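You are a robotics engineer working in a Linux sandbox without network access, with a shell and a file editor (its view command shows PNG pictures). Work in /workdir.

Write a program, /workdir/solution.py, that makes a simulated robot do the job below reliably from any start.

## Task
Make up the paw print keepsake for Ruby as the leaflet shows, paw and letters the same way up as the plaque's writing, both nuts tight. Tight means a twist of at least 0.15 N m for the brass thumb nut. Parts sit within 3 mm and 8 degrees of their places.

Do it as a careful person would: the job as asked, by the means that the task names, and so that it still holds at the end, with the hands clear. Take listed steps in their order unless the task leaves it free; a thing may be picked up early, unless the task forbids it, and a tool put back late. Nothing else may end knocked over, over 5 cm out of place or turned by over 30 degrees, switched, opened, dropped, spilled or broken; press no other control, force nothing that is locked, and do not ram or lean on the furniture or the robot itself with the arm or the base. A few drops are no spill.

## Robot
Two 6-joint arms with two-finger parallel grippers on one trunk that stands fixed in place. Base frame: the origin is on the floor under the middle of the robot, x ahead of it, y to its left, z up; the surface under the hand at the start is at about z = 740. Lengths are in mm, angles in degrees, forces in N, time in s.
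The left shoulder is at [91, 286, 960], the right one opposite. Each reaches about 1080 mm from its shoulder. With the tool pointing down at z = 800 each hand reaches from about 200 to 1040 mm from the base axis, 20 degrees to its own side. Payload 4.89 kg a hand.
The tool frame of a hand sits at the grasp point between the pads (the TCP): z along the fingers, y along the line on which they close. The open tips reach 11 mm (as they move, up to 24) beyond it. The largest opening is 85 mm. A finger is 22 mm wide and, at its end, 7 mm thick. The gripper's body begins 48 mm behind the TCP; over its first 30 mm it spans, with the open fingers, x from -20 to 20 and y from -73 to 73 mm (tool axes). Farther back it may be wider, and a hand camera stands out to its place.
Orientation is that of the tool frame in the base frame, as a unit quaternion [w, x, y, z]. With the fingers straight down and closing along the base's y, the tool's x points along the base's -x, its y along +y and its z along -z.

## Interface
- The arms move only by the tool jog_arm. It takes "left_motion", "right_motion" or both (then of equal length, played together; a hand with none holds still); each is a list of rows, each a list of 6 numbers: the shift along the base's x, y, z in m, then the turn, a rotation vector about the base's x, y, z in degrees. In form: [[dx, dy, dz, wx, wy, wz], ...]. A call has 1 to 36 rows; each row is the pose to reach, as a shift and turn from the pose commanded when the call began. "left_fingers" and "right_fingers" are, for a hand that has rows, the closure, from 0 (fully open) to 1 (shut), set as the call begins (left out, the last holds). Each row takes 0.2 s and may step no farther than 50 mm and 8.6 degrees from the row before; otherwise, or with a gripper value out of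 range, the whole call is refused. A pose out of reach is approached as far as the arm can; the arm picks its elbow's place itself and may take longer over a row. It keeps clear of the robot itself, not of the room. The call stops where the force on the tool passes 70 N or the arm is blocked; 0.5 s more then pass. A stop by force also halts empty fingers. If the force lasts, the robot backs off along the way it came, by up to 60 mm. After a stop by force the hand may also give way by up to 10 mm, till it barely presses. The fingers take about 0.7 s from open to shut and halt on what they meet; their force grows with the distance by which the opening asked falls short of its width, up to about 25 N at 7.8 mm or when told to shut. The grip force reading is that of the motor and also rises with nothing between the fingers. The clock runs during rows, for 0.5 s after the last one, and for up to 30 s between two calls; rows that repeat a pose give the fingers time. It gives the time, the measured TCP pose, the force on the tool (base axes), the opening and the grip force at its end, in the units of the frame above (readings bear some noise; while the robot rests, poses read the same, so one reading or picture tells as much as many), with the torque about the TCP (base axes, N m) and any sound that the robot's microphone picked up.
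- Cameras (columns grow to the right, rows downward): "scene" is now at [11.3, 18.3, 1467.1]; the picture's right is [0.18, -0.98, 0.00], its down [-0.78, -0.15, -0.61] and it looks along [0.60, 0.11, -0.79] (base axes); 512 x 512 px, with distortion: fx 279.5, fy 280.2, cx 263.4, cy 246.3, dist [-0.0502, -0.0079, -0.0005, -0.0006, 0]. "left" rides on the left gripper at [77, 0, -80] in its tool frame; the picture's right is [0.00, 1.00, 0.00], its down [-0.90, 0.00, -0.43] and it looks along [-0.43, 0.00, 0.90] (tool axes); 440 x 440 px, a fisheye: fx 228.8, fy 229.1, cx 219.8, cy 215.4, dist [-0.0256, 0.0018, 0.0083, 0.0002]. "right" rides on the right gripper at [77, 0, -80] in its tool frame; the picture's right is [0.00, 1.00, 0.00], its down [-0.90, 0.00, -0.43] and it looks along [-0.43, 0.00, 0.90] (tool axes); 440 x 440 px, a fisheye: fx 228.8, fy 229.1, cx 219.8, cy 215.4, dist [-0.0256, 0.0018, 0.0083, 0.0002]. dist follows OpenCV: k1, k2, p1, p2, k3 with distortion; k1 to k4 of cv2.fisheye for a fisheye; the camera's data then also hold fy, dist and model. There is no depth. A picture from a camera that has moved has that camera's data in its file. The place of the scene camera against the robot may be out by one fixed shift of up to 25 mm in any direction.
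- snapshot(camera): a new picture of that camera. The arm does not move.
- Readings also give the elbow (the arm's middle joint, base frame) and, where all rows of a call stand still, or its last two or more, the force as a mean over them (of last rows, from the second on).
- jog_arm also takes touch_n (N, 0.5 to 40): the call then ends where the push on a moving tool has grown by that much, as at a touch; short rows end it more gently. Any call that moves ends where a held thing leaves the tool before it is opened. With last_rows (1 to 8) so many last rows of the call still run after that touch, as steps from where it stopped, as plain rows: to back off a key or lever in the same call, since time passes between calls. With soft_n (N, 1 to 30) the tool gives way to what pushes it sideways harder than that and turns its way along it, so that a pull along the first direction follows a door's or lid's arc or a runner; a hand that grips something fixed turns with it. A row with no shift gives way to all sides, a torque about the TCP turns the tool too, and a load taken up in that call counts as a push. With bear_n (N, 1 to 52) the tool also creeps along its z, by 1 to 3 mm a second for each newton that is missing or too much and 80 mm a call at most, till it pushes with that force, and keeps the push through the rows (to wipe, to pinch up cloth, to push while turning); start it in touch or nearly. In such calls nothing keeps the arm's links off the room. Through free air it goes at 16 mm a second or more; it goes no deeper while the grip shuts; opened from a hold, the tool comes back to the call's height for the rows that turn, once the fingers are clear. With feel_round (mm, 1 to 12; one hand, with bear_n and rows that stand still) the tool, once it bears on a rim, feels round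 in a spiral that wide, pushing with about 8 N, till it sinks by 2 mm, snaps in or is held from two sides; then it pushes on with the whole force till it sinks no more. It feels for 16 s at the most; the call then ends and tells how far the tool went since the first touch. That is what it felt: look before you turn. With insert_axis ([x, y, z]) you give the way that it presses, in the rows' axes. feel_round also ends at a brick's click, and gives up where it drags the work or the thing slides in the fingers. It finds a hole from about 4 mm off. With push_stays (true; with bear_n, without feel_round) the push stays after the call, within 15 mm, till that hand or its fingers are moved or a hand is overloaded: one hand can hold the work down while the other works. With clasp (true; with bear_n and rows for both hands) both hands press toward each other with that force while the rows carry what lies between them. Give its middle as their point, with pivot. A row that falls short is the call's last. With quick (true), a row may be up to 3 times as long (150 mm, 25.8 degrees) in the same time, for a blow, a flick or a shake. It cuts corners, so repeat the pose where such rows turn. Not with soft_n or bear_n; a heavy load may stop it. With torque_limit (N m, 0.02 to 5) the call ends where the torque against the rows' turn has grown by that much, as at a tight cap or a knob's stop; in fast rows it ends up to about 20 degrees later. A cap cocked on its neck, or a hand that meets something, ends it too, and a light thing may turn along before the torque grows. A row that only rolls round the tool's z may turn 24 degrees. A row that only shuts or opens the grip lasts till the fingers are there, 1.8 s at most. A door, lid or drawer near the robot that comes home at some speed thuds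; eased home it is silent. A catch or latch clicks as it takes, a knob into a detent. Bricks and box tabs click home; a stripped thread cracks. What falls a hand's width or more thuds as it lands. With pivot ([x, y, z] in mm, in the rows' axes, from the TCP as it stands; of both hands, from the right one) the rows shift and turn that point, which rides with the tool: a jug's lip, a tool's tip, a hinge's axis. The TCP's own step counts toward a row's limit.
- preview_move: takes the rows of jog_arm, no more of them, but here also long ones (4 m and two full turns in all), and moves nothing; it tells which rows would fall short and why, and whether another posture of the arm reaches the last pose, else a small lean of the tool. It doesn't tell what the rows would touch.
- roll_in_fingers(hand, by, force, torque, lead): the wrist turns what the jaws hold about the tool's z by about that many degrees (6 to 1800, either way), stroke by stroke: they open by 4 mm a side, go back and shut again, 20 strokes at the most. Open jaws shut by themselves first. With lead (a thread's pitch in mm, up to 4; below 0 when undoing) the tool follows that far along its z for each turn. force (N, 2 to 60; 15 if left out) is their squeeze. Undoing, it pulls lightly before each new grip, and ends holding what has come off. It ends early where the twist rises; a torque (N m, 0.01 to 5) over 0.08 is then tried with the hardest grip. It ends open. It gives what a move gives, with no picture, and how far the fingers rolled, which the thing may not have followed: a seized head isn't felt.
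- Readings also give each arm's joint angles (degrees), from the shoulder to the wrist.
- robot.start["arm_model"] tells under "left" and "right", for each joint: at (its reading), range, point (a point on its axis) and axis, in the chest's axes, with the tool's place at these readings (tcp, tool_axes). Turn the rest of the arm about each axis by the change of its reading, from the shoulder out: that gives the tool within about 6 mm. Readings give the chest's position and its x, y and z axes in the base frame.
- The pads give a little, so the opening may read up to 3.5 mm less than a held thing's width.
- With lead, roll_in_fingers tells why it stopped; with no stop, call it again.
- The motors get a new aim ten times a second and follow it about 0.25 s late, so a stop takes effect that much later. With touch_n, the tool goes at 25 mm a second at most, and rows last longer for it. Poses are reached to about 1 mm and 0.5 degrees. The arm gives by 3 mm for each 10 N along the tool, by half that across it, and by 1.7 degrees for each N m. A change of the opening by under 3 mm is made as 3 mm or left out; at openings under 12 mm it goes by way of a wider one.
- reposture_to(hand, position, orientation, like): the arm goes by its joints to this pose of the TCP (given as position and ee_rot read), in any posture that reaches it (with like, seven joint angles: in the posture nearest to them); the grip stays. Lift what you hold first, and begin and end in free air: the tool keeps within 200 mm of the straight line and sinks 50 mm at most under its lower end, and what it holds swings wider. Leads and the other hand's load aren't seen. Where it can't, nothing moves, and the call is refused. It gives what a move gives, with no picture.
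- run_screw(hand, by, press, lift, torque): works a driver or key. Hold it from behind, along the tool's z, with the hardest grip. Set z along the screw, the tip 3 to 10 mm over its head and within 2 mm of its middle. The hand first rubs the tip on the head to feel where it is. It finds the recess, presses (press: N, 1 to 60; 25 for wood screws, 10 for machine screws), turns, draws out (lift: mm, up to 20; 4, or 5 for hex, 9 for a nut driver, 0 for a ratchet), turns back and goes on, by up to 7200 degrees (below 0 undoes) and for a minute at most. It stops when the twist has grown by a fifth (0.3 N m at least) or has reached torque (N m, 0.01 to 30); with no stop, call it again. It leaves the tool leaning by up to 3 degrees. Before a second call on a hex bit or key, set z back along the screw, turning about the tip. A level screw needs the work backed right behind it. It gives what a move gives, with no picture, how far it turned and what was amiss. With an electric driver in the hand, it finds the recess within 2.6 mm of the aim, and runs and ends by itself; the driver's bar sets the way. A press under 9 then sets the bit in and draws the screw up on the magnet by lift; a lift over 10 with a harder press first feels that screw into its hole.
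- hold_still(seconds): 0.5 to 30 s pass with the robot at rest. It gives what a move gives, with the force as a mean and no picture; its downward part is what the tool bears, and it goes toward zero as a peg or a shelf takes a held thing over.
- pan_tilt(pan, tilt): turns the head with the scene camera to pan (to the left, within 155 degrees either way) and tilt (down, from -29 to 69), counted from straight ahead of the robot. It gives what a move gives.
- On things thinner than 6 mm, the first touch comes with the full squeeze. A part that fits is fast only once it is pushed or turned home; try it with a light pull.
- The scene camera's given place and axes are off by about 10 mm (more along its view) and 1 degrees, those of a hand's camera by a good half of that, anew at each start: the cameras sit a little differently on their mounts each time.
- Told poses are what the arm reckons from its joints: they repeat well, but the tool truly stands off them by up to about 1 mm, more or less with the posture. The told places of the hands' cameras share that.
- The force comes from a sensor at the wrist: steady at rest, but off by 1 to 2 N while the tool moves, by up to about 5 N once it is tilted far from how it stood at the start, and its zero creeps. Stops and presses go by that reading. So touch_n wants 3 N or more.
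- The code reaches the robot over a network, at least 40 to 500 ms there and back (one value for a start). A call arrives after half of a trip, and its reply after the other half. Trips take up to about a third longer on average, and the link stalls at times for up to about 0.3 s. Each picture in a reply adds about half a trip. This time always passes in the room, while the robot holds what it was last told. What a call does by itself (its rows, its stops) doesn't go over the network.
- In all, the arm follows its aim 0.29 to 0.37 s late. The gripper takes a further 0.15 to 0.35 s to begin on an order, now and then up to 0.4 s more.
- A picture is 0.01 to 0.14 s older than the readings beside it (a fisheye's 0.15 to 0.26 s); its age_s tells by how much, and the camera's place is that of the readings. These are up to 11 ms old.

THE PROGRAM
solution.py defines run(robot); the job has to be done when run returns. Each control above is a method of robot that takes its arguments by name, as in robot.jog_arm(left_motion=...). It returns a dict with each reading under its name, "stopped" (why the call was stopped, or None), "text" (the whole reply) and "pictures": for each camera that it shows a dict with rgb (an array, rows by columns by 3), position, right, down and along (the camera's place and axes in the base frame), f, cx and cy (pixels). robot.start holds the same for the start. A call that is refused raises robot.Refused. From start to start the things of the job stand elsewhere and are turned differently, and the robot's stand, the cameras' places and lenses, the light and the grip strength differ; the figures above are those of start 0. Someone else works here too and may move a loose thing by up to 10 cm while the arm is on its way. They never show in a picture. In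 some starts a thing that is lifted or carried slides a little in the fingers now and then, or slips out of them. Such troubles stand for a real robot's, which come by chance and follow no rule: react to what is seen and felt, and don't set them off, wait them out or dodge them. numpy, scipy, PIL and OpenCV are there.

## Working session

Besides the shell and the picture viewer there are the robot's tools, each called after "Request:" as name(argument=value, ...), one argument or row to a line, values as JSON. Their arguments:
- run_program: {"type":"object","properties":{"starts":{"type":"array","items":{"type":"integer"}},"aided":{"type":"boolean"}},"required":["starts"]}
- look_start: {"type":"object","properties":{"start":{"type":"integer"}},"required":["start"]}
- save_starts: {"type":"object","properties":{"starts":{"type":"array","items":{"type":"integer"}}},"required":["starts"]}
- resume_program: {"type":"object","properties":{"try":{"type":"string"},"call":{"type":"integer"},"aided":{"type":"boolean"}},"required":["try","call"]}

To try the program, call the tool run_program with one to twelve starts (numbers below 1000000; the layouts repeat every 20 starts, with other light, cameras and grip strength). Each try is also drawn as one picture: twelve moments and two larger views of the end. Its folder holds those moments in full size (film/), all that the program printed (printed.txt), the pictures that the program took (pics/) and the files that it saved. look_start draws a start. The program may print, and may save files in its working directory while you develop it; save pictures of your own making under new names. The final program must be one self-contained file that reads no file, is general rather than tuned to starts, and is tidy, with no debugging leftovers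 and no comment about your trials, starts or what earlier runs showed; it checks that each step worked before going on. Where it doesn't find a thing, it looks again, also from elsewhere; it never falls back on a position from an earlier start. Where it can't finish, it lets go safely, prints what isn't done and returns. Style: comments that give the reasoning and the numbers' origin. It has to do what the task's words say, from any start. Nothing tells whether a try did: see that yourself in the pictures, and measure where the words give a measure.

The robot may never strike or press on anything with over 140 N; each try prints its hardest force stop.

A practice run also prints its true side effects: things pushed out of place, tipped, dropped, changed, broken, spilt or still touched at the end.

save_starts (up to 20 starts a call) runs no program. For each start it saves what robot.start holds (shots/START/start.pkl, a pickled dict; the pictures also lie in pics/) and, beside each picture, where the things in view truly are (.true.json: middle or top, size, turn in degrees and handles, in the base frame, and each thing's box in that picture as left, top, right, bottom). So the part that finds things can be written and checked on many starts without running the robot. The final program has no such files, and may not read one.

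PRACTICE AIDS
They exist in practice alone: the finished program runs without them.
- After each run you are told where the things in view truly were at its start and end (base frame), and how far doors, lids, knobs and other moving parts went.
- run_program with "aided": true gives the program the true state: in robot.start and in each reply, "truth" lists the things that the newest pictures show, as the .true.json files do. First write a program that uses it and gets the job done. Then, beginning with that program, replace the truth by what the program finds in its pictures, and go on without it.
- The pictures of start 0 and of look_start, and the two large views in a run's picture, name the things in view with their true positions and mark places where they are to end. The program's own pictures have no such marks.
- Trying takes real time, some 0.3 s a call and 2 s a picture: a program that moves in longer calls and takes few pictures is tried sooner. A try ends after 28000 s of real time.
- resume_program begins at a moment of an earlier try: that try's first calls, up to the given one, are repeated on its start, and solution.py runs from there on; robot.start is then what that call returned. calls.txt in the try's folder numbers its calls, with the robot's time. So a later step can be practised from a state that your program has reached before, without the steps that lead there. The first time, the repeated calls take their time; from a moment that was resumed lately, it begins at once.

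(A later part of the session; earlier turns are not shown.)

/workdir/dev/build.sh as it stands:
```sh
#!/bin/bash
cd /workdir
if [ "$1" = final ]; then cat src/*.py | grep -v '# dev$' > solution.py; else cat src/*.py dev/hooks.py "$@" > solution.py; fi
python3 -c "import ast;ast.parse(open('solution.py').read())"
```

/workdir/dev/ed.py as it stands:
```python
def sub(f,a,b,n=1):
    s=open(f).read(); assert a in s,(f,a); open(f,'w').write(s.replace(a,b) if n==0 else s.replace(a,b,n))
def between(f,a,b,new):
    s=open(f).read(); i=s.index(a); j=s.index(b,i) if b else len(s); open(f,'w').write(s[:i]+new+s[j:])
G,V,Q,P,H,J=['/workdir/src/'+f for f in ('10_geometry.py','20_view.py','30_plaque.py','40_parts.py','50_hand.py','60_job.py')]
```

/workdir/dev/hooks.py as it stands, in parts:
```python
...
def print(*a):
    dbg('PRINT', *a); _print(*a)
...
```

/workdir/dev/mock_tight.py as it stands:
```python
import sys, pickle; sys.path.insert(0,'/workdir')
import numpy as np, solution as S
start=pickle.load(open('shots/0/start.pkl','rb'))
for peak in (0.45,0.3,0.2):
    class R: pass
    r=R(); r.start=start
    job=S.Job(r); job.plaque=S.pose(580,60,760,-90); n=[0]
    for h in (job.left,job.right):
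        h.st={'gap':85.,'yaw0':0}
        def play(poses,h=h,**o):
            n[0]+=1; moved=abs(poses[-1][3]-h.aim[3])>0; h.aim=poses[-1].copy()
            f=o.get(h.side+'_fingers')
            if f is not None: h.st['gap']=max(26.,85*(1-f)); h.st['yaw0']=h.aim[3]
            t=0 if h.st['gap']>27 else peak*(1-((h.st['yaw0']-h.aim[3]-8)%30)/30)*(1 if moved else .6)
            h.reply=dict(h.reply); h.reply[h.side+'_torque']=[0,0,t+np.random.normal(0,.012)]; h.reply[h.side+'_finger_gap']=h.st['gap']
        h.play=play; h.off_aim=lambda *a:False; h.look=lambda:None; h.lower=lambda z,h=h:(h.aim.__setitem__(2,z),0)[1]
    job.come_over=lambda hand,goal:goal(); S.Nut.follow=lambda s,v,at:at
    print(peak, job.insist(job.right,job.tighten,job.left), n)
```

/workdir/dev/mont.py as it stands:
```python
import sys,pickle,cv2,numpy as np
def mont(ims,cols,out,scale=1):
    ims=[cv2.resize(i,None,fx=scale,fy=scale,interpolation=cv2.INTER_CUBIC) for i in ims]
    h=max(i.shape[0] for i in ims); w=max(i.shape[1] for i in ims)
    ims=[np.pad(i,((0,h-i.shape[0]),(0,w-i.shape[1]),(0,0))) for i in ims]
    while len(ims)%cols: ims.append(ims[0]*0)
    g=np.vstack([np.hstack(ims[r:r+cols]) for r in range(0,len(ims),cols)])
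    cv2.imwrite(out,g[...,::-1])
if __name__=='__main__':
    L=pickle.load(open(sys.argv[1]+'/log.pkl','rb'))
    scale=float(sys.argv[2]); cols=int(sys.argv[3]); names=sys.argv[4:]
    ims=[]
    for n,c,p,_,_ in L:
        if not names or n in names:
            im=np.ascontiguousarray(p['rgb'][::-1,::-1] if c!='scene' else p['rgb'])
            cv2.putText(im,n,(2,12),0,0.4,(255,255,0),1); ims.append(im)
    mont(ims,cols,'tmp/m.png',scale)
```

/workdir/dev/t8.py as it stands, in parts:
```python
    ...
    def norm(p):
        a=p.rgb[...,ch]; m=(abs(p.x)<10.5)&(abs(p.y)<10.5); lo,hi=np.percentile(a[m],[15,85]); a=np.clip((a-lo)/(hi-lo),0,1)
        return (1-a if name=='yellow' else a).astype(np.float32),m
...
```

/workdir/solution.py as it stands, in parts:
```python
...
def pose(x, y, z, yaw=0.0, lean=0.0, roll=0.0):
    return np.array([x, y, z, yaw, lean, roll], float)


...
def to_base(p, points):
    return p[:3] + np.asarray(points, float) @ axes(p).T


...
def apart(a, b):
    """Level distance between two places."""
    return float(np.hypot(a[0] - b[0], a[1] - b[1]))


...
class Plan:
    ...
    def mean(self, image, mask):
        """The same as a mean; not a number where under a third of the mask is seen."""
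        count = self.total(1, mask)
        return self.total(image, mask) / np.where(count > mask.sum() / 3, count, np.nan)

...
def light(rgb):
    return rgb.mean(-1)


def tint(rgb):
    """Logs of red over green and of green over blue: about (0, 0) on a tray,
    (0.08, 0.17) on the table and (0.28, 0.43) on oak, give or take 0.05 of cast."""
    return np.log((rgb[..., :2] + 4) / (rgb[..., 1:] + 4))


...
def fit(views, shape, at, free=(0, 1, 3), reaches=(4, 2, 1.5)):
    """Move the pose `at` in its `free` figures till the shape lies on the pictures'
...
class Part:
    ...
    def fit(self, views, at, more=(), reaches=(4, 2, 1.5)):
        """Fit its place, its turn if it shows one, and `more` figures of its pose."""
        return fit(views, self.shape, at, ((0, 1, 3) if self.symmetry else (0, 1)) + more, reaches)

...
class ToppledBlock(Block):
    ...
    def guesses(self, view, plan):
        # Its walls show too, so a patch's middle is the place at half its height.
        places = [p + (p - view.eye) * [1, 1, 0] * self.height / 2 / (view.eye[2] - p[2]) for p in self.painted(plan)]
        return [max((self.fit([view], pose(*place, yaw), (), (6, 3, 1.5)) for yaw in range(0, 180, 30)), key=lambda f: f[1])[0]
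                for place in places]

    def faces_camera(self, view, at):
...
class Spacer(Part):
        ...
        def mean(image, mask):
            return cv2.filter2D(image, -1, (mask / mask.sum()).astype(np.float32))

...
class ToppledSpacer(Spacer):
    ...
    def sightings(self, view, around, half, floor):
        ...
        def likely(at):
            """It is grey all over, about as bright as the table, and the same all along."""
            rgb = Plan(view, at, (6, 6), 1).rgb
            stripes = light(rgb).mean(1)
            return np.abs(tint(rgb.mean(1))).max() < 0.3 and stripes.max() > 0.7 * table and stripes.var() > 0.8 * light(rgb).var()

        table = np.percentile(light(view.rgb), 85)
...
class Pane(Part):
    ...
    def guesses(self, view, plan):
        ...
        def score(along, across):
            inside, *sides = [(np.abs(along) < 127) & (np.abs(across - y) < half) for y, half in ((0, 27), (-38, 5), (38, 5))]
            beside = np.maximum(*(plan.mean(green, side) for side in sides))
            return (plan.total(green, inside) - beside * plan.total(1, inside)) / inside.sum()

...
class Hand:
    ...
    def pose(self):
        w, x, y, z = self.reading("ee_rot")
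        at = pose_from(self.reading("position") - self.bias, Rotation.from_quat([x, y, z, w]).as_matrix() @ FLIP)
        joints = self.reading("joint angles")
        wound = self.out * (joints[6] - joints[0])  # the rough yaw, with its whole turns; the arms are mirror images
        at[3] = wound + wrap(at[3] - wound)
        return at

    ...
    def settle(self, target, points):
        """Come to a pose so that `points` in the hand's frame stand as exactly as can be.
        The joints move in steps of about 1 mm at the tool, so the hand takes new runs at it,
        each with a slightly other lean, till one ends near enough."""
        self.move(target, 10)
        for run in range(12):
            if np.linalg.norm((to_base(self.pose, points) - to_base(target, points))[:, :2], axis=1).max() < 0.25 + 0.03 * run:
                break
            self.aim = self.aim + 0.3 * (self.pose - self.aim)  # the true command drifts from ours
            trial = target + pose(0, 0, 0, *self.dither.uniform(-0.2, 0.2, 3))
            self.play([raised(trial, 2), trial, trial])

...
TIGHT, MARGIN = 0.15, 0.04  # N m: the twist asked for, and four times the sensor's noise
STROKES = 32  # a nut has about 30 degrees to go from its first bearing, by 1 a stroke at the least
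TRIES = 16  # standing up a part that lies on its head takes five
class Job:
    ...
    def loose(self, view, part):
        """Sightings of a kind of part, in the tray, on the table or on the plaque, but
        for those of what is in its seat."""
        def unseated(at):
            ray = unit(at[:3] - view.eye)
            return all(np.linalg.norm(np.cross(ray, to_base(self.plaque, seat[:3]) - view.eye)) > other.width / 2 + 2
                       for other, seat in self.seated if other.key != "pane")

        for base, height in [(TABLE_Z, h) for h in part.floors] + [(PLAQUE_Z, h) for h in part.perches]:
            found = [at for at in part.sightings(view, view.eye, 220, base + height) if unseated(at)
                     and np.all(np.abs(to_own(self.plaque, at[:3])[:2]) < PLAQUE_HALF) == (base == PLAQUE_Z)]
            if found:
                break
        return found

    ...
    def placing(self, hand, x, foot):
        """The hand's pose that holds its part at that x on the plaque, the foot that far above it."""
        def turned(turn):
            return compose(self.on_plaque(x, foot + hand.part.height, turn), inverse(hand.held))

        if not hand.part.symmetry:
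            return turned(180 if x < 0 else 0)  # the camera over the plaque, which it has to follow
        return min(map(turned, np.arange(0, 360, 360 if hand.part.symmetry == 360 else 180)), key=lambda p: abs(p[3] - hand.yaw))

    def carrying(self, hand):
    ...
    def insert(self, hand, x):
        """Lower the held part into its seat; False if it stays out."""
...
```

```bash
cd /workdir; cat > /tmp/e.py <<'E'
exec(open('dev/ed.py').read())
sub(P, '''        return [max((self.fit([view], pose(*place, yaw), (), (6, 3, 1.5)) for yaw in range(0, 180, 30)), key=lambda f: f[1])[0]
                for place in places]
''', '''        fits = [[self.fit([view], pose(*place, yaw), (), (6, 3, 1.5)) for yaw in range(0, 180, 30)] for place in places]
        return [max(turned, key=lambda f: f[1])[0] for turned in fits]
''')
sub(P, '''            return np.abs(tint(rgb.mean(1))).max() < 0.3 and stripes.max() > 0.7 * table and stripes.var() > 0.8 * light(rgb).var()
''', '''            grey = np.abs(tint(rgb.mean(1))).max() < 0.3
            return grey and stripes.max() > 0.7 * table and stripes.var() > 0.8 * light(rgb).var()
''')
sub(P, '''            inside, *sides = [(np.abs(along) < 127) & (np.abs(across - y) < half) for y, half in ((0, 27), (-38, 5), (38, 5))]
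''', '''            inside, *sides = [(np.abs(along) < 127) & (np.abs(across - y) < half)
                              for y, half in ((0, 27), (-38, 5), (38, 5))]
''')
sub(H, '''            if np.linalg.norm((to_base(self.pose, points) - to_base(target, points))[:, :2], axis=1).max() < 0.25 + 0.03 * run:
''', '''            if max(map(apart, to_base(self.pose, points), to_base(target, points))) < 0.25 + 0.03 * run:
''')
sub(J, '''            if found:
                return found[self.attempt % len(found)] if left_at is None else min(found, key=lambda f: apart(f[1], left_at))
''', '''            if found and left_at is not None:
                return min(found, key=lambda f: apart(f[1], left_at))
            if found:
                return found[self.attempt % len(found)]
''')
sub(J, '''        return min(map(turned, np.arange(0, 360, 360 if hand.part.symmetry == 360 else 180)), key=lambda p: abs(p[3] - hand.yaw))
''', '''        turns = (0,) if hand.part.symmetry == 360 else (0, 180)
        return min(map(turned, turns), key=lambda p: abs(p[3] - hand.yaw))
''')
sub(J, "STROKES = 32  # a nut has about 30 degrees to go from its first bearing, by 1 a stroke at the least", "STROKES = 32  # a nut has about 30 degrees to go once it bears, and gains a degree or more a stroke")
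E
python3 /tmp/e.py; dev/build.sh final; python3 dev/mock_tight.py | head -3; grep -n -i -E "start [0-9]|run [0-9]{2}|trial|earlier|dbg" solution.py; sed -n '/^def run/,$p;/def run(self)/,/def park/p' solution.py; python3 - <<'E'
import sys; sys.path.insert(0,'/workdir')
import numpy as np, solution as S
pts=S.to_base(S.pose(0,0,-15),[[g,0,-3] for g in (0.0,)]); a,b=S.pose(1,2,3,10),S.pose(1.2,2,3,10.5)
print(max(map(S.apart,S.to_base(a,pts),S.to_base(b,pts))), np.linalg.norm((S.to_base(a,pts)-S.to_base(b,pts))[:,:2],axis=1).max())
E
cp solution.py tmp/final_v1.py
```

```text
The left nut held 0.28 N m at rest; 0 strokes slipped.
The right nut held 0.27 N m at rest; 0 strokes slipped.
0.45 0.27479968617161876 [106]
982:            trial = target + pose(0, 0, 0, *self.dither.uniform(-0.2, 0.2, 3))
983:            self.play([raised(trial, 2), trial, trial])
    def run(self):
        """The leaflet's steps in its order. The left tray has the paw and the letters."""
        self.insist(self.left, self.survey)
        self.insist(self.left, self.bring_plaque)
        for part in [Paw()] + [Block(letter) for letter in "RUBY"]:
            self.insist(self.left, self.install, part, POCKET_X[part.key])
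        self.park(self.left)
        self.insist(self.right, self.calibrate)
        for part, x in [(Spacer(), x) for x in STUD_X] + [(Pane(), 0.0)] + [(Nut(), x) for x in STUD_X]:
            self.insist(self.right, self.install, part, x)
        if self.insist(self.right, self.tighten, self.left) < TIGHT:
            raise Trouble("a thumb nut has not shown that it is tight")

    def insist(self, hand, step, *details):
        """Do a step; after a trouble, let go and begin it anew."""
        for self.attempt in range(TRIES):
            try:
                return step(hand, *details)
            except Trouble as trouble:
                print(f"Try {self.attempt + 1} of {TRIES}: {trouble}.")
                self.let_go(self.left)
                self.let_go(self.right)
        raise Trouble(f"{TRIES} tries at one step failed")

    def park(self, hand):
def run(robot):
    job = Job(robot)
    try:
        job.run()
        print("The keepsake is made up and both nuts are tight.")
    except Trouble as trouble:
        print(f"Not finished: {trouble}.")
    for hand in (job.left, job.right):
        job.let_go(hand)
        job.park(hand)
0.19999999999999996 0.19999999999999996
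```

Request:
run_program(
  starts=[7100,7121,7142,7163,7184,7206,7230,7252,7274,7295,7317,7339],
  aided=false,
)

```text
start 7100: the program ran to its end; ended at 1460 s after 733 calls; force stops 0; side effects: none; picture: runs/050_start7100/film.png
truly, at the start (base frame, mm): oak plaque middle [848.0, 162.0, 767.0], turned -7.0 degrees; paw cast middle [905.0, 520.0, 752.0], turned -90.0 degrees; red letter block middle [790.0, 420.0, 753.0], turned -82.0 degrees; yellow letter block middle [795.0, 542.0, 753.0], turned -96.0 degrees; green letter block middle [900.0, 422.0, 753.0], turned -100.0 degrees; blue letter block middle [820.0, 480.0, 753.0], turned -85.0 degrees; acrylic pane middle [901.0, -121.0, 758.0], turned -89.0 degrees; spacer sleeve middle [793.0, -27.0, 752.0], turned -89.0 degrees; spacer sleeve middle [794.0, -87.0, 752.0], turned -89.0 degrees; brass thumb nut middle [794.0, -152.0, 751.0], turned -89.0 degrees; brass thumb nut middle [795.0, -214.0, 751.0], turned -89.0 degrees; teal t-shirt middle [684.0, 796.0, 786.0], its own corners (two of the hem, then the upper outer ends) [[641.0, 697.0, 742.0], [660.0, 730.0, 741.0], [724.0, 699.0, 770.0], [710.0, 700.0, 744.0]], the middle of its top edge [706.0, 855.0, 819.0], 13% lying open; keepsake parts tray middle [839.0, -122.0, 747.0], turned -89.0 degrees
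truly, at the end (base frame, mm): oak plaque middle [568.0, 71.0, 767.0], turned -89.0 degrees; paw cast middle [567.0, 137.0, 761.0], turned -89.0 degrees; red letter block middle [567.0, 83.0, 762.0], turned -89.0 degrees; yellow letter block middle [568.0, 52.0, 762.0], turned -90.0 degrees; green letter block middle [568.0, 21.0, 762.0], turned -89.0 degrees; blue letter block middle [568.0, -10.0, 762.0], turned -89.0 degrees; acrylic pane middle [568.0, 72.0, 780.0], turned -89.0 degrees; spacer sleeve middle [569.0, -43.0, 768.0], turned 92.0 degrees; spacer sleeve middle [567.0, 185.0, 768.0], turned -88.0 degrees; brass thumb nut middle [569.0, -43.0, 791.0], turned 61.0 degrees; brass thumb nut middle [566.0, 185.0, 791.0], turned -113.0 degrees; teal t-shirt middle [684.0, 796.0, 786.0], its own corners (two of the hem, then the upper outer ends) [[641.0, 697.0, 742.0], [660.0, 730.0, 741.0], [724.0, 699.0, 770.0], [710.0, 700.0, 744.0]], the middle of its top edge [706.0, 855.0, 819.0], 13% lying open
The left nut held 0.22 N m at rest; 0 strokes slipped.
The right nut held 0.21 N m at rest; 0 strokes slipped.
The keepsake is made up and both nuts are tight.

start 7121: the program ran to its end; ended at 1464 s after 772 calls; force stops 0; side effects: none; picture: runs/050_start7121/film.png
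truly, at the start (base frame, mm): oak plaque middle [826.0, 102.0, 767.0], turned -87.0 degrees; paw cast middle [905.0, 420.0, 752.0], turned -90.0 degrees; red letter block middle [790.0, 320.0, 753.0], turned -82.0 degrees; yellow letter block middle [795.0, 442.0, 753.0], turned -96.0 degrees; green letter block middle [900.0, 322.0, 753.0], turned -100.0 degrees; blue letter block middle [820.0, 380.0, 753.0], turned -85.0 degrees; acrylic pane middle [909.0, -241.0, 758.0], turned -88.0 degrees; spacer sleeve middle [799.0, -151.0, 752.0], turned -88.0 degrees; spacer sleeve middle [801.0, -211.0, 752.0], turned -88.0 degrees; brass thumb nut middle [804.0, -276.0, 751.0], turned -88.0 degrees; brass thumb nut middle [806.0, -337.0, 751.0], turned -88.0 degrees; keepsake parts tray middle [847.0, -244.0, 747.0], turned -88.0 degrees; keepsake parts tray middle [850.0, 380.0, 746.0], turned -90.0 degrees
truly, at the end (base frame, mm): oak plaque middle [558.0, 67.0, 767.0], turned -91.0 degrees; paw cast middle [559.0, 133.0, 761.0], turned -90.0 degrees; red letter block middle [558.0, 79.0, 762.0], turned -91.0 degrees; yellow letter block middle [557.0, 48.0, 762.0], turned -91.0 degrees; green letter block middle [557.0, 18.0, 762.0], turned -91.0 degrees; blue letter block middle [557.0, -14.0, 762.0], turned -91.0 degrees; acrylic pane middle [558.0, 66.0, 780.0], turned -91.0 degrees; spacer sleeve middle [556.0, -47.0, 768.0], turned 92.0 degrees; spacer sleeve middle [560.0, 181.0, 768.0], turned -88.0 degrees; brass thumb nut middle [556.0, -47.0, 791.0], turned 66.0 degrees; brass thumb nut middle [560.0, 181.0, 791.0], turned -121.0 degrees; teal t-shirt middle [684.0, 696.0, 786.0], its own corners (two of the hem, then the upper outer ends) [[641.0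, 597.0, 742.0], [660.0, 630.0, 741.0], [724.0, 599.0, 770.0], [710.0, 600.0, 744.0]], the middle of its top edge [706.0, 755.0, 819.0], 13% lying open
The left nut held 0.27 N m at rest; 0 strokes slipped.
The right nut held 0.21 N m at rest; 0 strokes slipped.
The keepsake is made up and both nuts are tight.

start 7142: the program ran to its end; ended at 1475 s after 643 calls; force stops 0; side effects: none; picture: runs/050_start7142/film.png
truly, at the start (base frame, mm): oak plaque middle [779.0, 113.0, 767.0], turned -165.0 degrees; paw cast middle [905.0, 420.0, 752.0], turned -90.0 degrees; red letter block middle [790.0, 320.0, 753.0], turned -82.0 degrees; yellow letter block middle [795.0, 442.0, 753.0], turned -96.0 degrees; green letter block middle [900.0, 322.0, 753.0], turned -100.0 degrees; blue letter block middle [820.0, 380.0, 753.0], turned -85.0 degrees; acrylic pane middle [911.0, -217.0, 758.0], turned -85.0 degrees; spacer sleeve middle [795.0, -132.0, 752.0], turned -85.0 degrees; spacer sleeve middle [801.0, -192.0, 752.0], turned -85.0 degrees; brass thumb nut middle [807.0, -257.0, 751.0], turned -85.0 degrees; brass thumb nut middle [813.0, -319.0, 751.0], turned -85.0 degrees; keepsake parts tray middle [850.0, 380.0, 746.0], turned -90.0 degrees
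truly, at the end (base frame, mm): oak plaque middle [570.0, 73.0, 767.0], turned -96.0 degrees; paw cast middle [577.0, 139.0, 761.0], turned -93.0 degrees; red letter block middle [571.0, 84.0, 762.0], turned -96.0 degrees; yellow letter block middle [568.0, 53.0, 762.0], turned -96.0 degrees; green letter block middle [566.0, 22.0, 762.0], turned -95.0 degrees; blue letter block middle [563.0, -8.0, 762.0], turned -95.0 degrees; acrylic pane middle [571.0, 72.0, 780.0], turned -95.0 degrees; spacer sleeve middle [560.0, -40.0, 768.0], turned 91.0 degrees; spacer sleeve middle [581.0, 186.0, 768.0], turned -89.0 degrees; brass thumb nut middle [559.0, -41.0, 791.0], turned 68.0 degrees; brass thumb nut middle [581.0, 186.0, 791.0], turned -113.0 degrees; teal t-shirt middle [684.0, 696.0, 786.0], its own corners (two of the hem, then the upper outer ends) [[641.0, 597.0, 742.0], [660.0, 630.0, 741.0], [724.0, 599.0, 770.0], [710.0, 600.0, 744.0]], the middle of its top edge [706.0, 755.0, 819.0], 13% lying open
Try 1 of 16: the paw cast is not where it was seen.
The left nut held 0.21 N m at rest; 0 strokes slipped.
The right nut held 0.20 N m at rest; 0 strokes slipped.
The keepsake is made up and both nuts are tight.

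start 7163: the program ran to its end; ended at 3119 s after 1752 calls; force stops 0; side effects: none; picture: runs/050_start7163/film.png
truly, at the start (base frame, mm): oak plaque middle [876.0, 138.0, 767.0], turned -7.0 degrees; paw cast middle [955.0, 470.0, 752.0], turned -90.0 degrees; red letter block middle [840.0, 370.0, 753.0], turned -82.0 degrees; yellow letter block middle [845.0, 492.0, 753.0], turned -96.0 degrees; green letter block middle [950.0, 372.0, 753.0], turned -100.0 degrees; blue letter block middle [870.0, 430.0, 753.0], turned -85.0 degrees; acrylic pane middle [960.0, -139.0, 758.0], turned -87.0 degrees; spacer sleeve middle [849.0, -49.0, 752.0], turned -87.0 degrees; spacer sleeve middle [852.0, -109.0, 752.0], turned -87.0 degrees; brass thumb nut middle [855.0, -174.0, 751.0], turned -87.0 degrees; brass thumb nut middle [858.0, -236.0, 751.0], turned -87.0 degrees; keepsake parts tray middle [900.0, 430.0, 746.0], turned -90.0 degrees
truly, at the end (base frame, mm): oak plaque middle [638.0, 65.0, 767.0], turned -97.0 degrees; paw cast middle [646.0, 131.0, 761.0], turned -97.0 degrees; red letter block middle [640.0, 77.0, 762.0], turned -97.0 degrees; yellow letter block middle [636.0, 46.0, 762.0], turned -97.0 degrees; green letter block middle [632.0, 16.0, 762.0], turned -97.0 degrees; blue letter block middle [629.0, -16.0, 762.0], turned -97.0 degrees; acrylic pane middle [638.0, 66.0, 780.0], turned -97.0 degrees; spacer sleeve middle [625.0, -48.0, 768.0], turned 87.0 degrees; spacer sleeve middle [652.0, 179.0, 768.0], turned -93.0 degrees; brass thumb nut middle [624.0, -48.0, 791.0], turned 44.0 degrees; brass thumb nut middle [651.0, 178.0, 791.0], turned -139.0 degrees; teal t-shirt middle [734.0, 746.0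, 786.0], its own corners (two of the hem, then the upper outer ends) [[691.0, 648.0, 742.0], [710.0, 680.0, 741.0], [774.0, 650.0, 770.0], [759.0, 650.0, 744.0]], the middle of its top edge [755.0, 805.0, 819.0], 13% lying open
Try 1 of 16: the letter U is not where it was seen.
The left nut held 0.19 N m at rest; 6 strokes slipped.
The right nut held 0.19 N m at rest; 7 strokes slipped.
The keepsake is made up and both nuts are tight.

start 7184: the program ran to its end; ended at 1442 s after 728 calls; force stops 0; side effects: none; picture: runs/050_start7184/film.png
truly, at the start (base frame, mm): oak plaque middle [806.0, 120.0, 767.0], turned -13.0 degrees; paw cast middle [905.0, 420.0, 752.0], turned -90.0 degrees; red letter block middle [790.0, 320.0, 753.0], turned -82.0 degrees; yellow letter block middle [795.0, 442.0, 753.0], turned -96.0 degrees; green letter block middle [900.0, 322.0, 753.0], turned -100.0 degrees; blue letter block middle [820.0, 380.0, 753.0], turned -85.0 degrees; acrylic pane middle [920.0, -202.0, 758.0], turned -89.0 degrees; spacer sleeve middle [811.0, -109.0, 752.0], turned -89.0 degrees; spacer sleeve middle [812.0, -169.0, 752.0], turned -89.0 degrees; brass thumb nut middle [814.0, -234.0, 751.0], turned -89.0 degrees; brass thumb nut middle [815.0, -296.0, 751.0], turned -89.0 degrees; keepsake parts tray middle [850.0, 380.0, 746.0], turned -90.0 degrees; teal t-shirt middle [684.0, 696.0, 786.0], its own corners (two of the hem, then the upper outer ends) [[641.0, 597.0, 742.0], [660.0, 630.0, 741.0], [724.0, 599.0, 770.0], [710.0, 600.0, 744.0]], the middle of its top edge [706.0, 755.0, 819.0], 13% lying open
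truly, at the end (base frame, mm): oak plaque middle [569.0, 69.0, 767.0], turned -99.0 degrees; paw cast middle [579.0, 134.0, 761.0], turned -98.0 degrees; red letter block middle [570.0, 81.0, 762.0], turned -99.0 degrees; yellow letter block middle [566.0, 50.0, 762.0], turned -99.0 degrees; green letter block middle [561.0, 19.0, 762.0], turned -99.0 degrees; blue letter block middle [556.0, -11.0, 762.0], turned -99.0 degrees; acrylic pane middle [569.0, 68.0, 780.0], turned -99.0 degrees; spacer sleeve middle [551.0, -44.0, 768.0], turned 83.0 degrees; spacer sleeve middle [586.0, 182.0, 768.0], turned -97.0 degrees; brass thumb nut middle [551.0, -44.0, 791.0], turned 57.0 degrees; brass thumb nut middle [586.0, 182.0, 791.0], turned -121.0 degrees; teal t-shirt middle [684.0, 696.0, 786.0], its own corners (two of the hem, then the upper outer ends) [[641.0, 597.0, 742.0], [660.0, 630.0, 741.0], [724.0, 599.0, 770.0], [710.0, 600.0, 744.0]], the middle of its top edge [706.0, 755.0, 819.0], 13% lying open
The left nut held 0.22 N m at rest; 0 strokes slipped.
The right nut held 0.23 N m at rest; 0 strokes slipped.
The keepsake is made up and both nuts are tight.

start 7206: the program ran to its end; ended at 2796 s after 1685 calls; force stops 0; side effects: none; picture: runs/050_start7206/film.png
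truly, at the start (base frame, mm): oak plaque middle [874.0, 54.0, 767.0], turned 155.0 degrees; paw cast middle [955.0, 420.0, 752.0], turned -90.0 degrees; red letter block middle [840.0, 320.0, 753.0], turned -82.0 degrees; yellow letter block middle [845.0, 442.0, 753.0], turned -96.0 degrees; green letter block middle [950.0, 322.0, 753.0], turned -100.0 degrees; blue letter block middle [870.0, 380.0, 753.0], turned -85.0 degrees; acrylic pane middle [957.0, -220.0, 758.0], turned -85.0 degrees; spacer sleeve middle [842.0, -135.0, 752.0], turned -85.0 degrees; spacer sleeve middle [847.0, -194.0, 752.0], turned -85.0 degrees; brass thumb nut middle [853.0, -259.0, 751.0], turned -85.0 degrees; brass thumb nut middle [858.0, -321.0, 751.0], turned -85.0 degrees; keepsake parts tray middle [900.0, 380.0, 746.0], turned -90.0 degrees; keepsake parts tray middle [895.0, -225.0, 747.0], turned -85.0 degrees; teal t-shirt middle [734.0, 696.0, 786.0], its own corners (two of the hem, then the upper outer ends) [[691.0, 597.0, 742.0], [710.0, 630.0, 741.0], [774.0, 599.0, 770.0], [760.0, 600.0, 744.0]], the middle of its top edge [756.0, 755.0, 819.0], 13% lying open
truly, at the end (base frame, mm): oak plaque middle [601.0, 66.0, 767.0], turned -91.0 degrees; paw cast middle [602.0, 132.0, 761.0], turned -90.0 degrees; red letter block middle [602.0, 78.0, 762.0], turned -91.0 degrees; yellow letter block middle [601.0, 46.0, 762.0], turned -91.0 degrees; green letter block middle [600.0, 15.0, 762.0], turned -91.0 degrees; blue letter block middle [600.0, -16.0, 762.0], turned -91.0 degrees; acrylic pane middle [601.0, 65.0, 780.0], turned -91.0 degrees; spacer sleeve middle [599.0, -48.0, 768.0], turned 95.0 degrees; spacer sleeve middle [603.0, 180.0, 768.0], turned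 -85.0 degrees; brass thumb nut middle [599.0, -48.0, 791.0], turned 57.0 degrees; brass thumb nut middle [603.0, 180.0, 791.0], turned -125.0 degrees; teal t-shirt middle [734.0, 696.0, 786.0], its own corners (two of the hem, then the upper outer ends) [[691.0, 597.0, 742.0], [710.0, 630.0, 741.0], [774.0, 599.0, 770.0], [760.0, 600.0, 744.0]], the middle of its top edge [756.0, 755.0, 819.0], 13% lying open
The left nut held 0.19 N m at rest; 11 strokes slipped.
The right nut held 0.19 N m at rest; 11 strokes slipped.
The keepsake is made up and both nuts are tight.

start 7230: the program ran to its end; ended at 1628 s after 813 calls; force stops 0; side effects: none; picture: runs/050_start7230/film.png
truly, at the start (base frame, mm): oak plaque middle [857.0, 197.0, 767.0], turned 87.0 degrees; paw cast middle [905.0, 520.0, 752.0], turned -90.0 degrees; red letter block middle [790.0, 420.0, 753.0], turned -82.0 degrees; yellow letter block middle [795.0, 542.0, 753.0], turned -96.0 degrees; green letter block middle [900.0, 422.0, 753.0], turned -100.0 degrees; blue letter block middle [820.0, 480.0, 753.0], turned -85.0 degrees; acrylic pane middle [922.0, -122.0, 758.0], turned -91.0 degrees; spacer sleeve middle [816.0, -26.0, 752.0], turned -91.0 degrees; spacer sleeve middle [816.0, -86.0, 752.0], turned -91.0 degrees; brass thumb nut middle [815.0, -151.0, 751.0], turned -91.0 degrees; brass thumb nut middle [814.0, -213.0, 751.0], turned -91.0 degrees; keepsake parts tray middle [850.0, 480.0, 746.0], turned -90.0 degrees; keepsake parts tray middle [860.0, -122.0, 747.0], turned -91.0 degrees
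truly, at the end (base frame, mm): oak plaque middle [552.0, 70.0, 767.0], turned -101.0 degrees; paw cast middle [563.0, 135.0, 761.0], turned -100.0 degrees; red letter block middle [554.0, 82.0, 762.0], turned -100.0 degrees; yellow letter block middle [548.0, 51.0, 762.0], turned -100.0 degrees; green letter block middle [542.0, 21.0, 762.0], turned -101.0 degrees; blue letter block middle [536.0, -10.0, 762.0], turned -101.0 degrees; acrylic pane middle [552.0, 70.0, 780.0], turned -100.0 degrees; spacer sleeve middle [531.0, -42.0, 768.0], turned 79.0 degrees; spacer sleeve middle [573.0, 182.0, 768.0], turned -102.0 degrees; brass thumb nut middle [531.0, -42.0, 791.0], turned 50.0 degrees; brass thumb nut middle [573.0, 182.0, 791.0], turned 172.0 degrees; teal t-shirt middle [684.0, 796.0, 786.0], its own corners (two of the hem, then the upper outer ends) [[641.0, 697.0, 742.0], [660.0, 730.0, 741.0], [724.0, 699.0, 770.0], [710.0, 700.0, 744.0]], the middle of its top edge [706.0, 855.0, 819.0], 13% lying open
The left nut held 0.19 N m at rest; 0 strokes slipped.
The right nut held 0.25 N m at rest; 1 strokes slipped.
The keepsake is made up and both nuts are tight.

start 7252: the program ran to its end; ended at 1426 s after 743 calls; force stops 0; side effects: none; picture: runs/050_start7252/film.png
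truly, at the start (base frame, mm): oak plaque middle [795.0, 66.0, 767.0], turned -152.0 degrees; paw cast middle [905.0, 420.0, 752.0], turned -90.0 degrees; red letter block middle [790.0, 320.0, 753.0], turned -82.0 degrees; yellow letter block middle [795.0, 442.0, 753.0], turned -96.0 degrees; green letter block middle [900.0, 322.0, 753.0], turned -100.0 degrees; blue letter block middle [820.0, 380.0, 753.0], turned -85.0 degrees; acrylic pane middle [903.0, -243.0, 758.0], turned -94.0 degrees; spacer sleeve middle [802.0, -141.0, 752.0], turned -94.0 degrees; spacer sleeve middle [798.0, -201.0, 752.0], turned -94.0 degrees; brass thumb nut middle [794.0, -266.0, 751.0], turned -94.0 degrees; brass thumb nut middle [790.0, -328.0, 751.0], turned -94.0 degrees; keepsake parts tray middle [850.0, 380.0, 746.0], turned -90.0 degrees; keepsake parts tray middle [841.0, -239.0, 747.0], turned -94.0 degrees
truly, at the end (base frame, mm): oak plaque middle [544.0, 73.0, 767.0], turned -96.0 degrees; paw cast middle [550.0, 138.0, 761.0], turned -95.0 degrees; red letter block middle [545.0, 85.0, 762.0], turned -96.0 degrees; yellow letter block middle [542.0, 54.0, 762.0], turned -96.0 degrees; green letter block middle [539.0, 22.0, 762.0], turned -96.0 degrees; blue letter block middle [535.0, -8.0, 762.0], turned -95.0 degrees; acrylic pane middle [544.0, 73.0, 780.0], turned -96.0 degrees; spacer sleeve middle [532.0, -41.0, 768.0], turned 81.0 degrees; spacer sleeve middle [556.0, 187.0, 768.0], turned -100.0 degrees; brass thumb nut middle [532.0, -41.0, 791.0], turned 54.0 degrees; brass thumb nut middle [555.0, 186.0, 791.0], turned -125.0 degrees; teal t-shirt middle [684.0, 696.0, 786.0], its own corners (two of the hem, then the upper outer ends) [[641.0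, 597.0, 742.0], [660.0, 630.0, 741.0], [724.0, 599.0, 770.0], [710.0, 600.0, 744.0]], the middle of its top edge [706.0, 755.0, 819.0], 13% lying open
The left nut held 0.20 N m at rest; 0 strokes slipped.
The right nut held 0.20 N m at rest; 1 strokes slipped.
The keepsake is made up and both nuts are tight.

start 7274: the program ran to its end; ended at 1980 s after 1150 calls; force stops 0; side effects: none; picture: runs/050_start7274/film.png
truly, at the start (base frame, mm): oak plaque middle [807.0, 12.0, 767.0], turned -176.0 degrees; paw cast middle [905.0, 467.0, 752.0], turned -88.0 degrees; red letter block middle [794.0, 363.0, 753.0], turned -80.0 degrees; yellow letter block middle [795.0, 485.0, 753.0], turned -94.0 degrees; green letter block middle [904.0, 369.0, 753.0], turned -98.0 degrees; blue letter block middle [822.0, 424.0, 753.0], turned -83.0 degrees; acrylic pane middle [909.0, -223.0, 758.0], turned -88.0 degrees; spacer sleeve middle [799.0, -131.0, 752.0], turned -88.0 degrees; spacer sleeve middle [801.0, -191.0, 752.0], turned -88.0 degrees; brass thumb nut middle [804.0, -256.0, 751.0], turned -88.0 degrees; brass thumb nut middle [806.0, -318.0, 751.0], turned -88.0 degrees; keepsake parts tray middle [852.0, 425.0, 746.0], turned -88.0 degrees
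truly, at the end (base frame, mm): oak plaque middle [592.0, 65.0, 767.0], turned -95.0 degrees; paw cast middle [598.0, 131.0, 761.0], turned -94.0 degrees; red letter block middle [593.0, 76.0, 762.0], turned -95.0 degrees; yellow letter block middle [591.0, 46.0, 762.0], turned -95.0 degrees; green letter block middle [587.0, 15.0, 762.0], turned -95.0 degrees; blue letter block middle [585.0, -16.0, 762.0], turned -95.0 degrees; acrylic pane middle [592.0, 64.0, 780.0], turned -95.0 degrees; spacer sleeve middle [582.0, -49.0, 768.0], turned 86.0 degrees; spacer sleeve middle [602.0, 178.0, 768.0], turned -94.0 degrees; brass thumb nut middle [582.0, -49.0, 791.0], turned 42.0 degrees; brass thumb nut middle [602.0, 178.0, 791.0], turned -121.0 degrees; teal t-shirt middle [684.0, 696.0, 786.0], its own corners (two of the hem, then the upper outer ends) [[641.0, 598.0, 742.0], [660.0, 630.0, 741.0], [724.0, 600.0, 770.0], [709.0, 600.0, 744.0]], the middle of its top edge [705.0, 755.0, 819.0], 13% lying open
The left nut held 0.21 N m at rest; 1 strokes slipped.
The right nut held 0.19 N m at rest; 4 strokes slipped.
The keepsake is made up and both nuts are tight.

start 7295: the program ran to its end; ended at 528 s after 297 calls; force stops 0; side effects: none; picture: runs/050_start7295/film.png
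truly, at the start (base frame, mm): oak plaque middle [831.0, 76.0, 767.0], turned 170.0 degrees; paw cast middle [905.0, 420.0, 752.0], turned -90.0 degrees; red letter block middle [790.0, 320.0, 753.0], turned -82.0 degrees; yellow letter block middle [795.0, 442.0, 753.0], turned -96.0 degrees; green letter block middle [900.0, 322.0, 753.0], turned -100.0 degrees; blue letter block middle [820.0, 380.0, 753.0], turned -85.0 degrees; acrylic pane middle [911.0, -214.0, 758.0], turned -93.0 degrees; spacer sleeve middle [809.0, -114.0, 752.0], turned -93.0 degrees; spacer sleeve middle [806.0, -174.0, 752.0], turned -93.0 degrees; brass thumb nut middle [803.0, -239.0, 751.0], turned -93.0 degrees; brass thumb nut middle [800.0, -301.0, 751.0], turned -93.0 degrees; keepsake parts tray middle [850.0, 380.0, 746.0], turned -90.0 degrees; keepsake parts tray middle [849.0, -211.0, 747.0], turned -93.0 degrees
truly, at the end (base frame, mm): oak plaque middle [552.0, 70.0, 767.0], turned -90.0 degrees; paw cast middle [905.0, 420.0, 752.0], turned -90.0 degrees; red letter block middle [790.0, 320.0, 753.0], turned -82.0 degrees; yellow letter block middle [795.0, 442.0, 753.0], turned -96.0 degrees; green letter block middle [900.0, 322.0, 753.0], turned -100.0 degrees; blue letter block middle [820.0, 380.0, 753.0], turned -85.0 degrees; acrylic pane middle [911.0, -214.0, 758.0], turned -93.0 degrees; spacer sleeve middle [809.0, -114.0, 752.0], turned -93.0 degrees; spacer sleeve middle [806.0, -174.0, 752.0], turned -93.0 degrees; brass thumb nut middle [803.0, -239.0, 751.0], turned -93.0 degrees; brass thumb nut middle [800.0, -301.0, 751.0], turned -93.0 degrees; teal t-shirt middle [684.0, 696.0, 786.0], its own corners (two of the hem, then the upper outer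 ends) [[641.0, 597.0, 742.0], [660.0, 630.0, 741.0], [724.0, 599.0, 770.0], [710.0, 600.0, 744.0]], the middle of its top edge [706.0, 755.0, 819.0], 13% lying open
Try 1 of 16: the paw cast is not to be seen.
Try 2 of 16: the paw cast is not to be seen.
Try 3 of 16: the paw cast is not to be seen.
Try 4 of 16: the paw cast is not to be seen.
Try 5 of 16: the paw cast is not to be seen.
Try 6 of 16: the paw cast is not to be seen.
Try 7 of 16: the paw cast is not to be seen.
Try 8 of 16: the paw cast is not to be seen.
Try 9 of 16: the paw cast is not to be seen.
Try 10 of 16: the paw cast is not to be seen.
Try 11 of 16: the paw cast is not to be seen.
Try 12 of 16: the paw cast is not to be seen.
Try 13 of 16: the paw cast is not to be seen.
Try 14 of 16: the paw cast is not to be seen.
Try 15 of 16: the paw cast is not to be seen.
Try 16 of 16: the paw cast is not to be seen.
Not finished: 16 tries at one step failed.

start 7317: the program ran to its end; ended at 1741 s after 955 calls; force stops 0; side effects: none; picture: runs/050_start7317/film.png
truly, at the start (base frame, mm): oak plaque middle [842.0, 153.0, 767.0], turned -162.0 degrees; paw cast middle [905.0, 420.0, 752.0], turned -90.0 degrees; red letter block middle [790.0, 320.0, 753.0], turned -82.0 degrees; yellow letter block middle [795.0, 442.0, 753.0], turned -96.0 degrees; green letter block middle [900.0, 322.0, 753.0], turned -100.0 degrees; blue letter block middle [820.0, 380.0, 753.0], turned -85.0 degrees; acrylic pane middle [921.0, -188.0, 758.0], turned -90.0 degrees; spacer sleeve middle [814.0, -93.0, 752.0], turned -90.0 degrees; spacer sleeve middle [814.0, -153.0, 752.0], turned -90.0 degrees; brass thumb nut middle [814.0, -218.0, 751.0], turned -90.0 degrees; brass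 thumb nut middle [814.0, -280.0, 751.0], turned -90.0 degrees; keepsake parts tray middle [850.0, 380.0, 746.0], turned -90.0 degrees; keepsake parts tray middle [859.0, -188.0, 747.0], turned -90.0 degrees
truly, at the end (base frame, mm): oak plaque middle [586.0, 66.0, 767.0], turned -92.0 degrees; paw cast middle [588.0, 132.0, 761.0], turned -92.0 degrees; red letter block middle [587.0, 78.0, 762.0], turned -93.0 degrees; yellow letter block middle [586.0, 47.0, 762.0], turned -92.0 degrees; green letter block middle [584.0, 16.0, 762.0], turned -92.0 degrees; blue letter block middle [583.0, -15.0, 762.0], turned -92.0 degrees; acrylic pane middle [586.0, 66.0, 780.0], turned -92.0 degrees; spacer sleeve middle [582.0, -47.0, 768.0], turned 88.0 degrees; spacer sleeve middle [591.0, 181.0, 768.0], turned -92.0 degrees; brass thumb nut middle [582.0, -48.0, 791.0], turned 57.0 degrees; brass thumb nut middle [590.0, 180.0, 791.0], turned -121.0 degrees; teal t-shirt middle [684.0, 696.0, 786.0], its own corners (two of the hem, then the upper outer ends) [[641.0, 597.0, 742.0], [660.0, 630.0, 741.0], [724.0, 599.0, 770.0], [710.0, 600.0, 744.0]], the middle of its top edge [706.0, 755.0, 819.0], 13% lying open
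Try 1 of 16: the paw cast is not where it was seen.
The left nut held 0.22 N m at rest; 1 strokes slipped.
The right nut held 0.20 N m at rest; 2 strokes slipped.
The keepsake is made up and both nuts are tight.

start 7339: the program ran to its end; ended at 1782 s after 754 calls; force stops 0; side effects: none; picture: runs/050_start7339/film.png
truly, at the start (base frame, mm): oak plaque middle [843.0, 128.0, 767.0], turned -23.0 degrees; paw cast middle [905.0, 420.0, 752.0], turned -90.0 degrees; red letter block middle [790.0, 320.0, 753.0], turned -82.0 degrees; yellow letter block middle [795.0, 442.0, 753.0], turned -96.0 degrees; green letter block middle [900.0, 322.0, 753.0], turned -100.0 degrees; blue letter block middle [820.0, 380.0, 753.0], turned -85.0 degrees; acrylic pane middle [908.0, -206.0, 758.0], turned -84.0 degrees; spacer sleeve middle [791.0, -123.0, 752.0], turned -84.0 degrees; spacer sleeve middle [798.0, -183.0, 752.0], turned -84.0 degrees; brass thumb nut middle [805.0, -247.0, 751.0], turned -84.0 degrees; brass thumb nut middle [811.0, -309.0, 751.0], turned -84.0 degrees; keepsake parts tray middle [850.0, 380.0, 746.0], turned -90.0 degrees; keepsake parts tray middle [846.0, -213.0, 747.0], turned -84.0 degrees
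truly, at the end (base frame, mm): oak plaque middle [555.0, 69.0, 767.0], turned -87.0 degrees; paw cast middle [551.0, 135.0, 761.0], turned -87.0 degrees; red letter block middle [554.0, 82.0, 762.0], turned -87.0 degrees; yellow letter block middle [556.0, 50.0, 762.0], turned -87.0 degrees; green letter block middle [558.0, 19.0, 762.0], turned -87.0 degrees; blue letter block middle [559.0, -12.0, 762.0], turned -87.0 degrees; acrylic pane middle [556.0, 70.0, 780.0], turned -87.0 degrees; spacer sleeve middle [561.0, -45.0, 768.0], turned 99.0 degrees; spacer sleeve middle [550.0, 184.0, 768.0], turned -81.0 degrees; brass thumb nut middle [561.0, -45.0, 791.0], turned 69.0 degrees; brass thumb nut middle [549.0, 183.0, 791.0], turned -111.0 degrees; teal t-shirt middle [684.0, 696.0, 786.0], its own corners (two of the hem, then the upper outer ends) [[641.0, 597.0, 742.0], [660.0, 630.0, 741.0], [724.0, 599.0, 770.0], [710.0, 600.0, 744.0]], the middle of its top edge [706.0, 755.0, 819.0], 13% lying open
The left nut held 0.20 N m at rest; 0 strokes slipped.
The right nut held 0.20 N m at rest; 0 strokes slipped.
The keepsake is made up and both nuts are tight.
```

```bash
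cd /workdir; ls -ld --time-style=full-iso runs/050* | cut -c30-; ls runs/050_start7295/pics | head -50; cat dev/lib.py; cat dev/pics.py; cmp solution.py tmp/final_v1.py
```

```text
 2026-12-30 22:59:48.328044643 +0000 runs/050_start7100
 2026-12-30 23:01:37.436049245 +0000 runs/050_start7121
 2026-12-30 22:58:13.300040635 +0000 runs/050_start7142
 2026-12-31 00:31:20.016276273 +0000 runs/050_start7163
 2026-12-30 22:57:25.100038602 +0000 runs/050_start7184
 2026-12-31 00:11:59.240227313 +0000 runs/050_start7206
 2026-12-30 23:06:08.704060686 +0000 runs/050_start7230
 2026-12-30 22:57:31.296038863 +0000 runs/050_start7252
 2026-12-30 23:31:05.316123811 +0000 runs/050_start7274
 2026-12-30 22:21:29.435947679 +0000 runs/050_start7295
 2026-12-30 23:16:26.612086749 +0000 runs/050_start7317
 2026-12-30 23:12:19.300076318 +0000 runs/050_start7339
000_left.json
000_left.png
000_right.json
000_right.png
000_scene.json
000_scene.png
005_scene.json
005_scene.png
008_left.json
008_left.png
010_left.json
010_left.png
013_left.json
013_left.png
015_left.json
015_left.png
018_left.json
018_left.png
020_left.json
020_left.png
027_left.json
027_left.png
040_left.json
040_left.png
042_left.json
042_left.png
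045_left.json
045_left.png
047_left.json
047_left.png
050_left.json
050_left.png
054_left.json
054_left.png
056_left.json
056_left.png
059_left.json
059_left.png
061_left.json
061_left.png
064_left.json
064_left.png
066_left.json
066_left.png
069_left.json
069_left.png
071_left.json
071_left.png
073_left.json
073_left.png
import glob, pickle, json, os, sys
def dbg(*a): pass
for f in sorted(glob.glob('/workdir/src/*.py')): exec(compile(open(f).read(), f, 'exec'))
from mont import mont
np.set_printoptions(precision=2, suppress=True, linewidth=200)
def u8(a): return np.ascontiguousarray(np.clip(a,0,255).astype(np.uint8))
def log(run):
    d=glob.glob(f'/workdir/runs/{run}' if '_' in run else f'/workdir/runs/{run}*')[0]
    L=pickle.load(open(d+'/log.pkl','rb'))
    if L and 'rgb' not in L[0]['pic']:
        fs=sorted([f for f in glob.glob(d+'/pics/*.png') if f.endswith(('left.png','right.png')) and not os.path.basename(f).startswith('000')],key=lambda f:int(os.path.basename(f).split('_')[0]))
        for e,f in zip(L,fs[-len(L):]): e['file']=f
    return L
def V(e):
    if 'rgb' not in e['pic']: e['pic']['rgb']=cv2.imread(e['file'])[...,::-1].copy()
    return View(e['pic'],e['mount'],e['gap'],e.get('lift',0),e.get('told_at',CAMERA_AT))
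def label(im,t):
    im=u8(im); cv2.putText(im,str(t),(2,12),0,0.45,(255,255,0),1); return im
def overlay(v,shape,at,scale=2,reach=1.5,box=None):
    im=u8(cv2.resize(v.rgb,None,fx=scale,fy=scale,interpolation=cv2.INTER_CUBIC))
    for e in shape(to_own(at,v.eye)):
        e=e.only(v.sees(to_base(at,e.points)))
        if not len(e.points): continue
        for p in v.project(to_base(at,e.points)): cv2.circle(im,tuple(int(x) for x in (p+.5)*scale),1,(255,0,0),-1)
        t=trace(v,at,e,reach); m=np.abs(misses(v,at,t))<0.8
        for p in t[1][m]: cv2.circle(im,tuple(int(x) for x in (p+.5)*scale),1,(0,255,0),-1)
    if box:
        c=(v.project(at[:3])*scale).astype(int); b=box*scale
        im=np.pad(im,((b,b),(b,b),(0,0)))[c[1]:c[1]+2*b,c[0]:c[0]+2*b]
    return u8(im[::-1,::-1])
def T(e,name): return [t for t in (e['truth'] or []) if name in t['name']]
from lib import *
L=log(sys.argv[1]); scale=float(sys.argv[2]); cols=int(sys.argv[3])
idx=[j for a in sys.argv[4:] for j in (range(int(a.split('-')[0]),int(a.split('-')[1])+1) if '-' in a else [int(a)])]
mont([label(V(L[i]).rgb[::-1,::-1],f"{i} {L[i]['name']}") for i in idx],cols,'tmp/m.png',scale)
```

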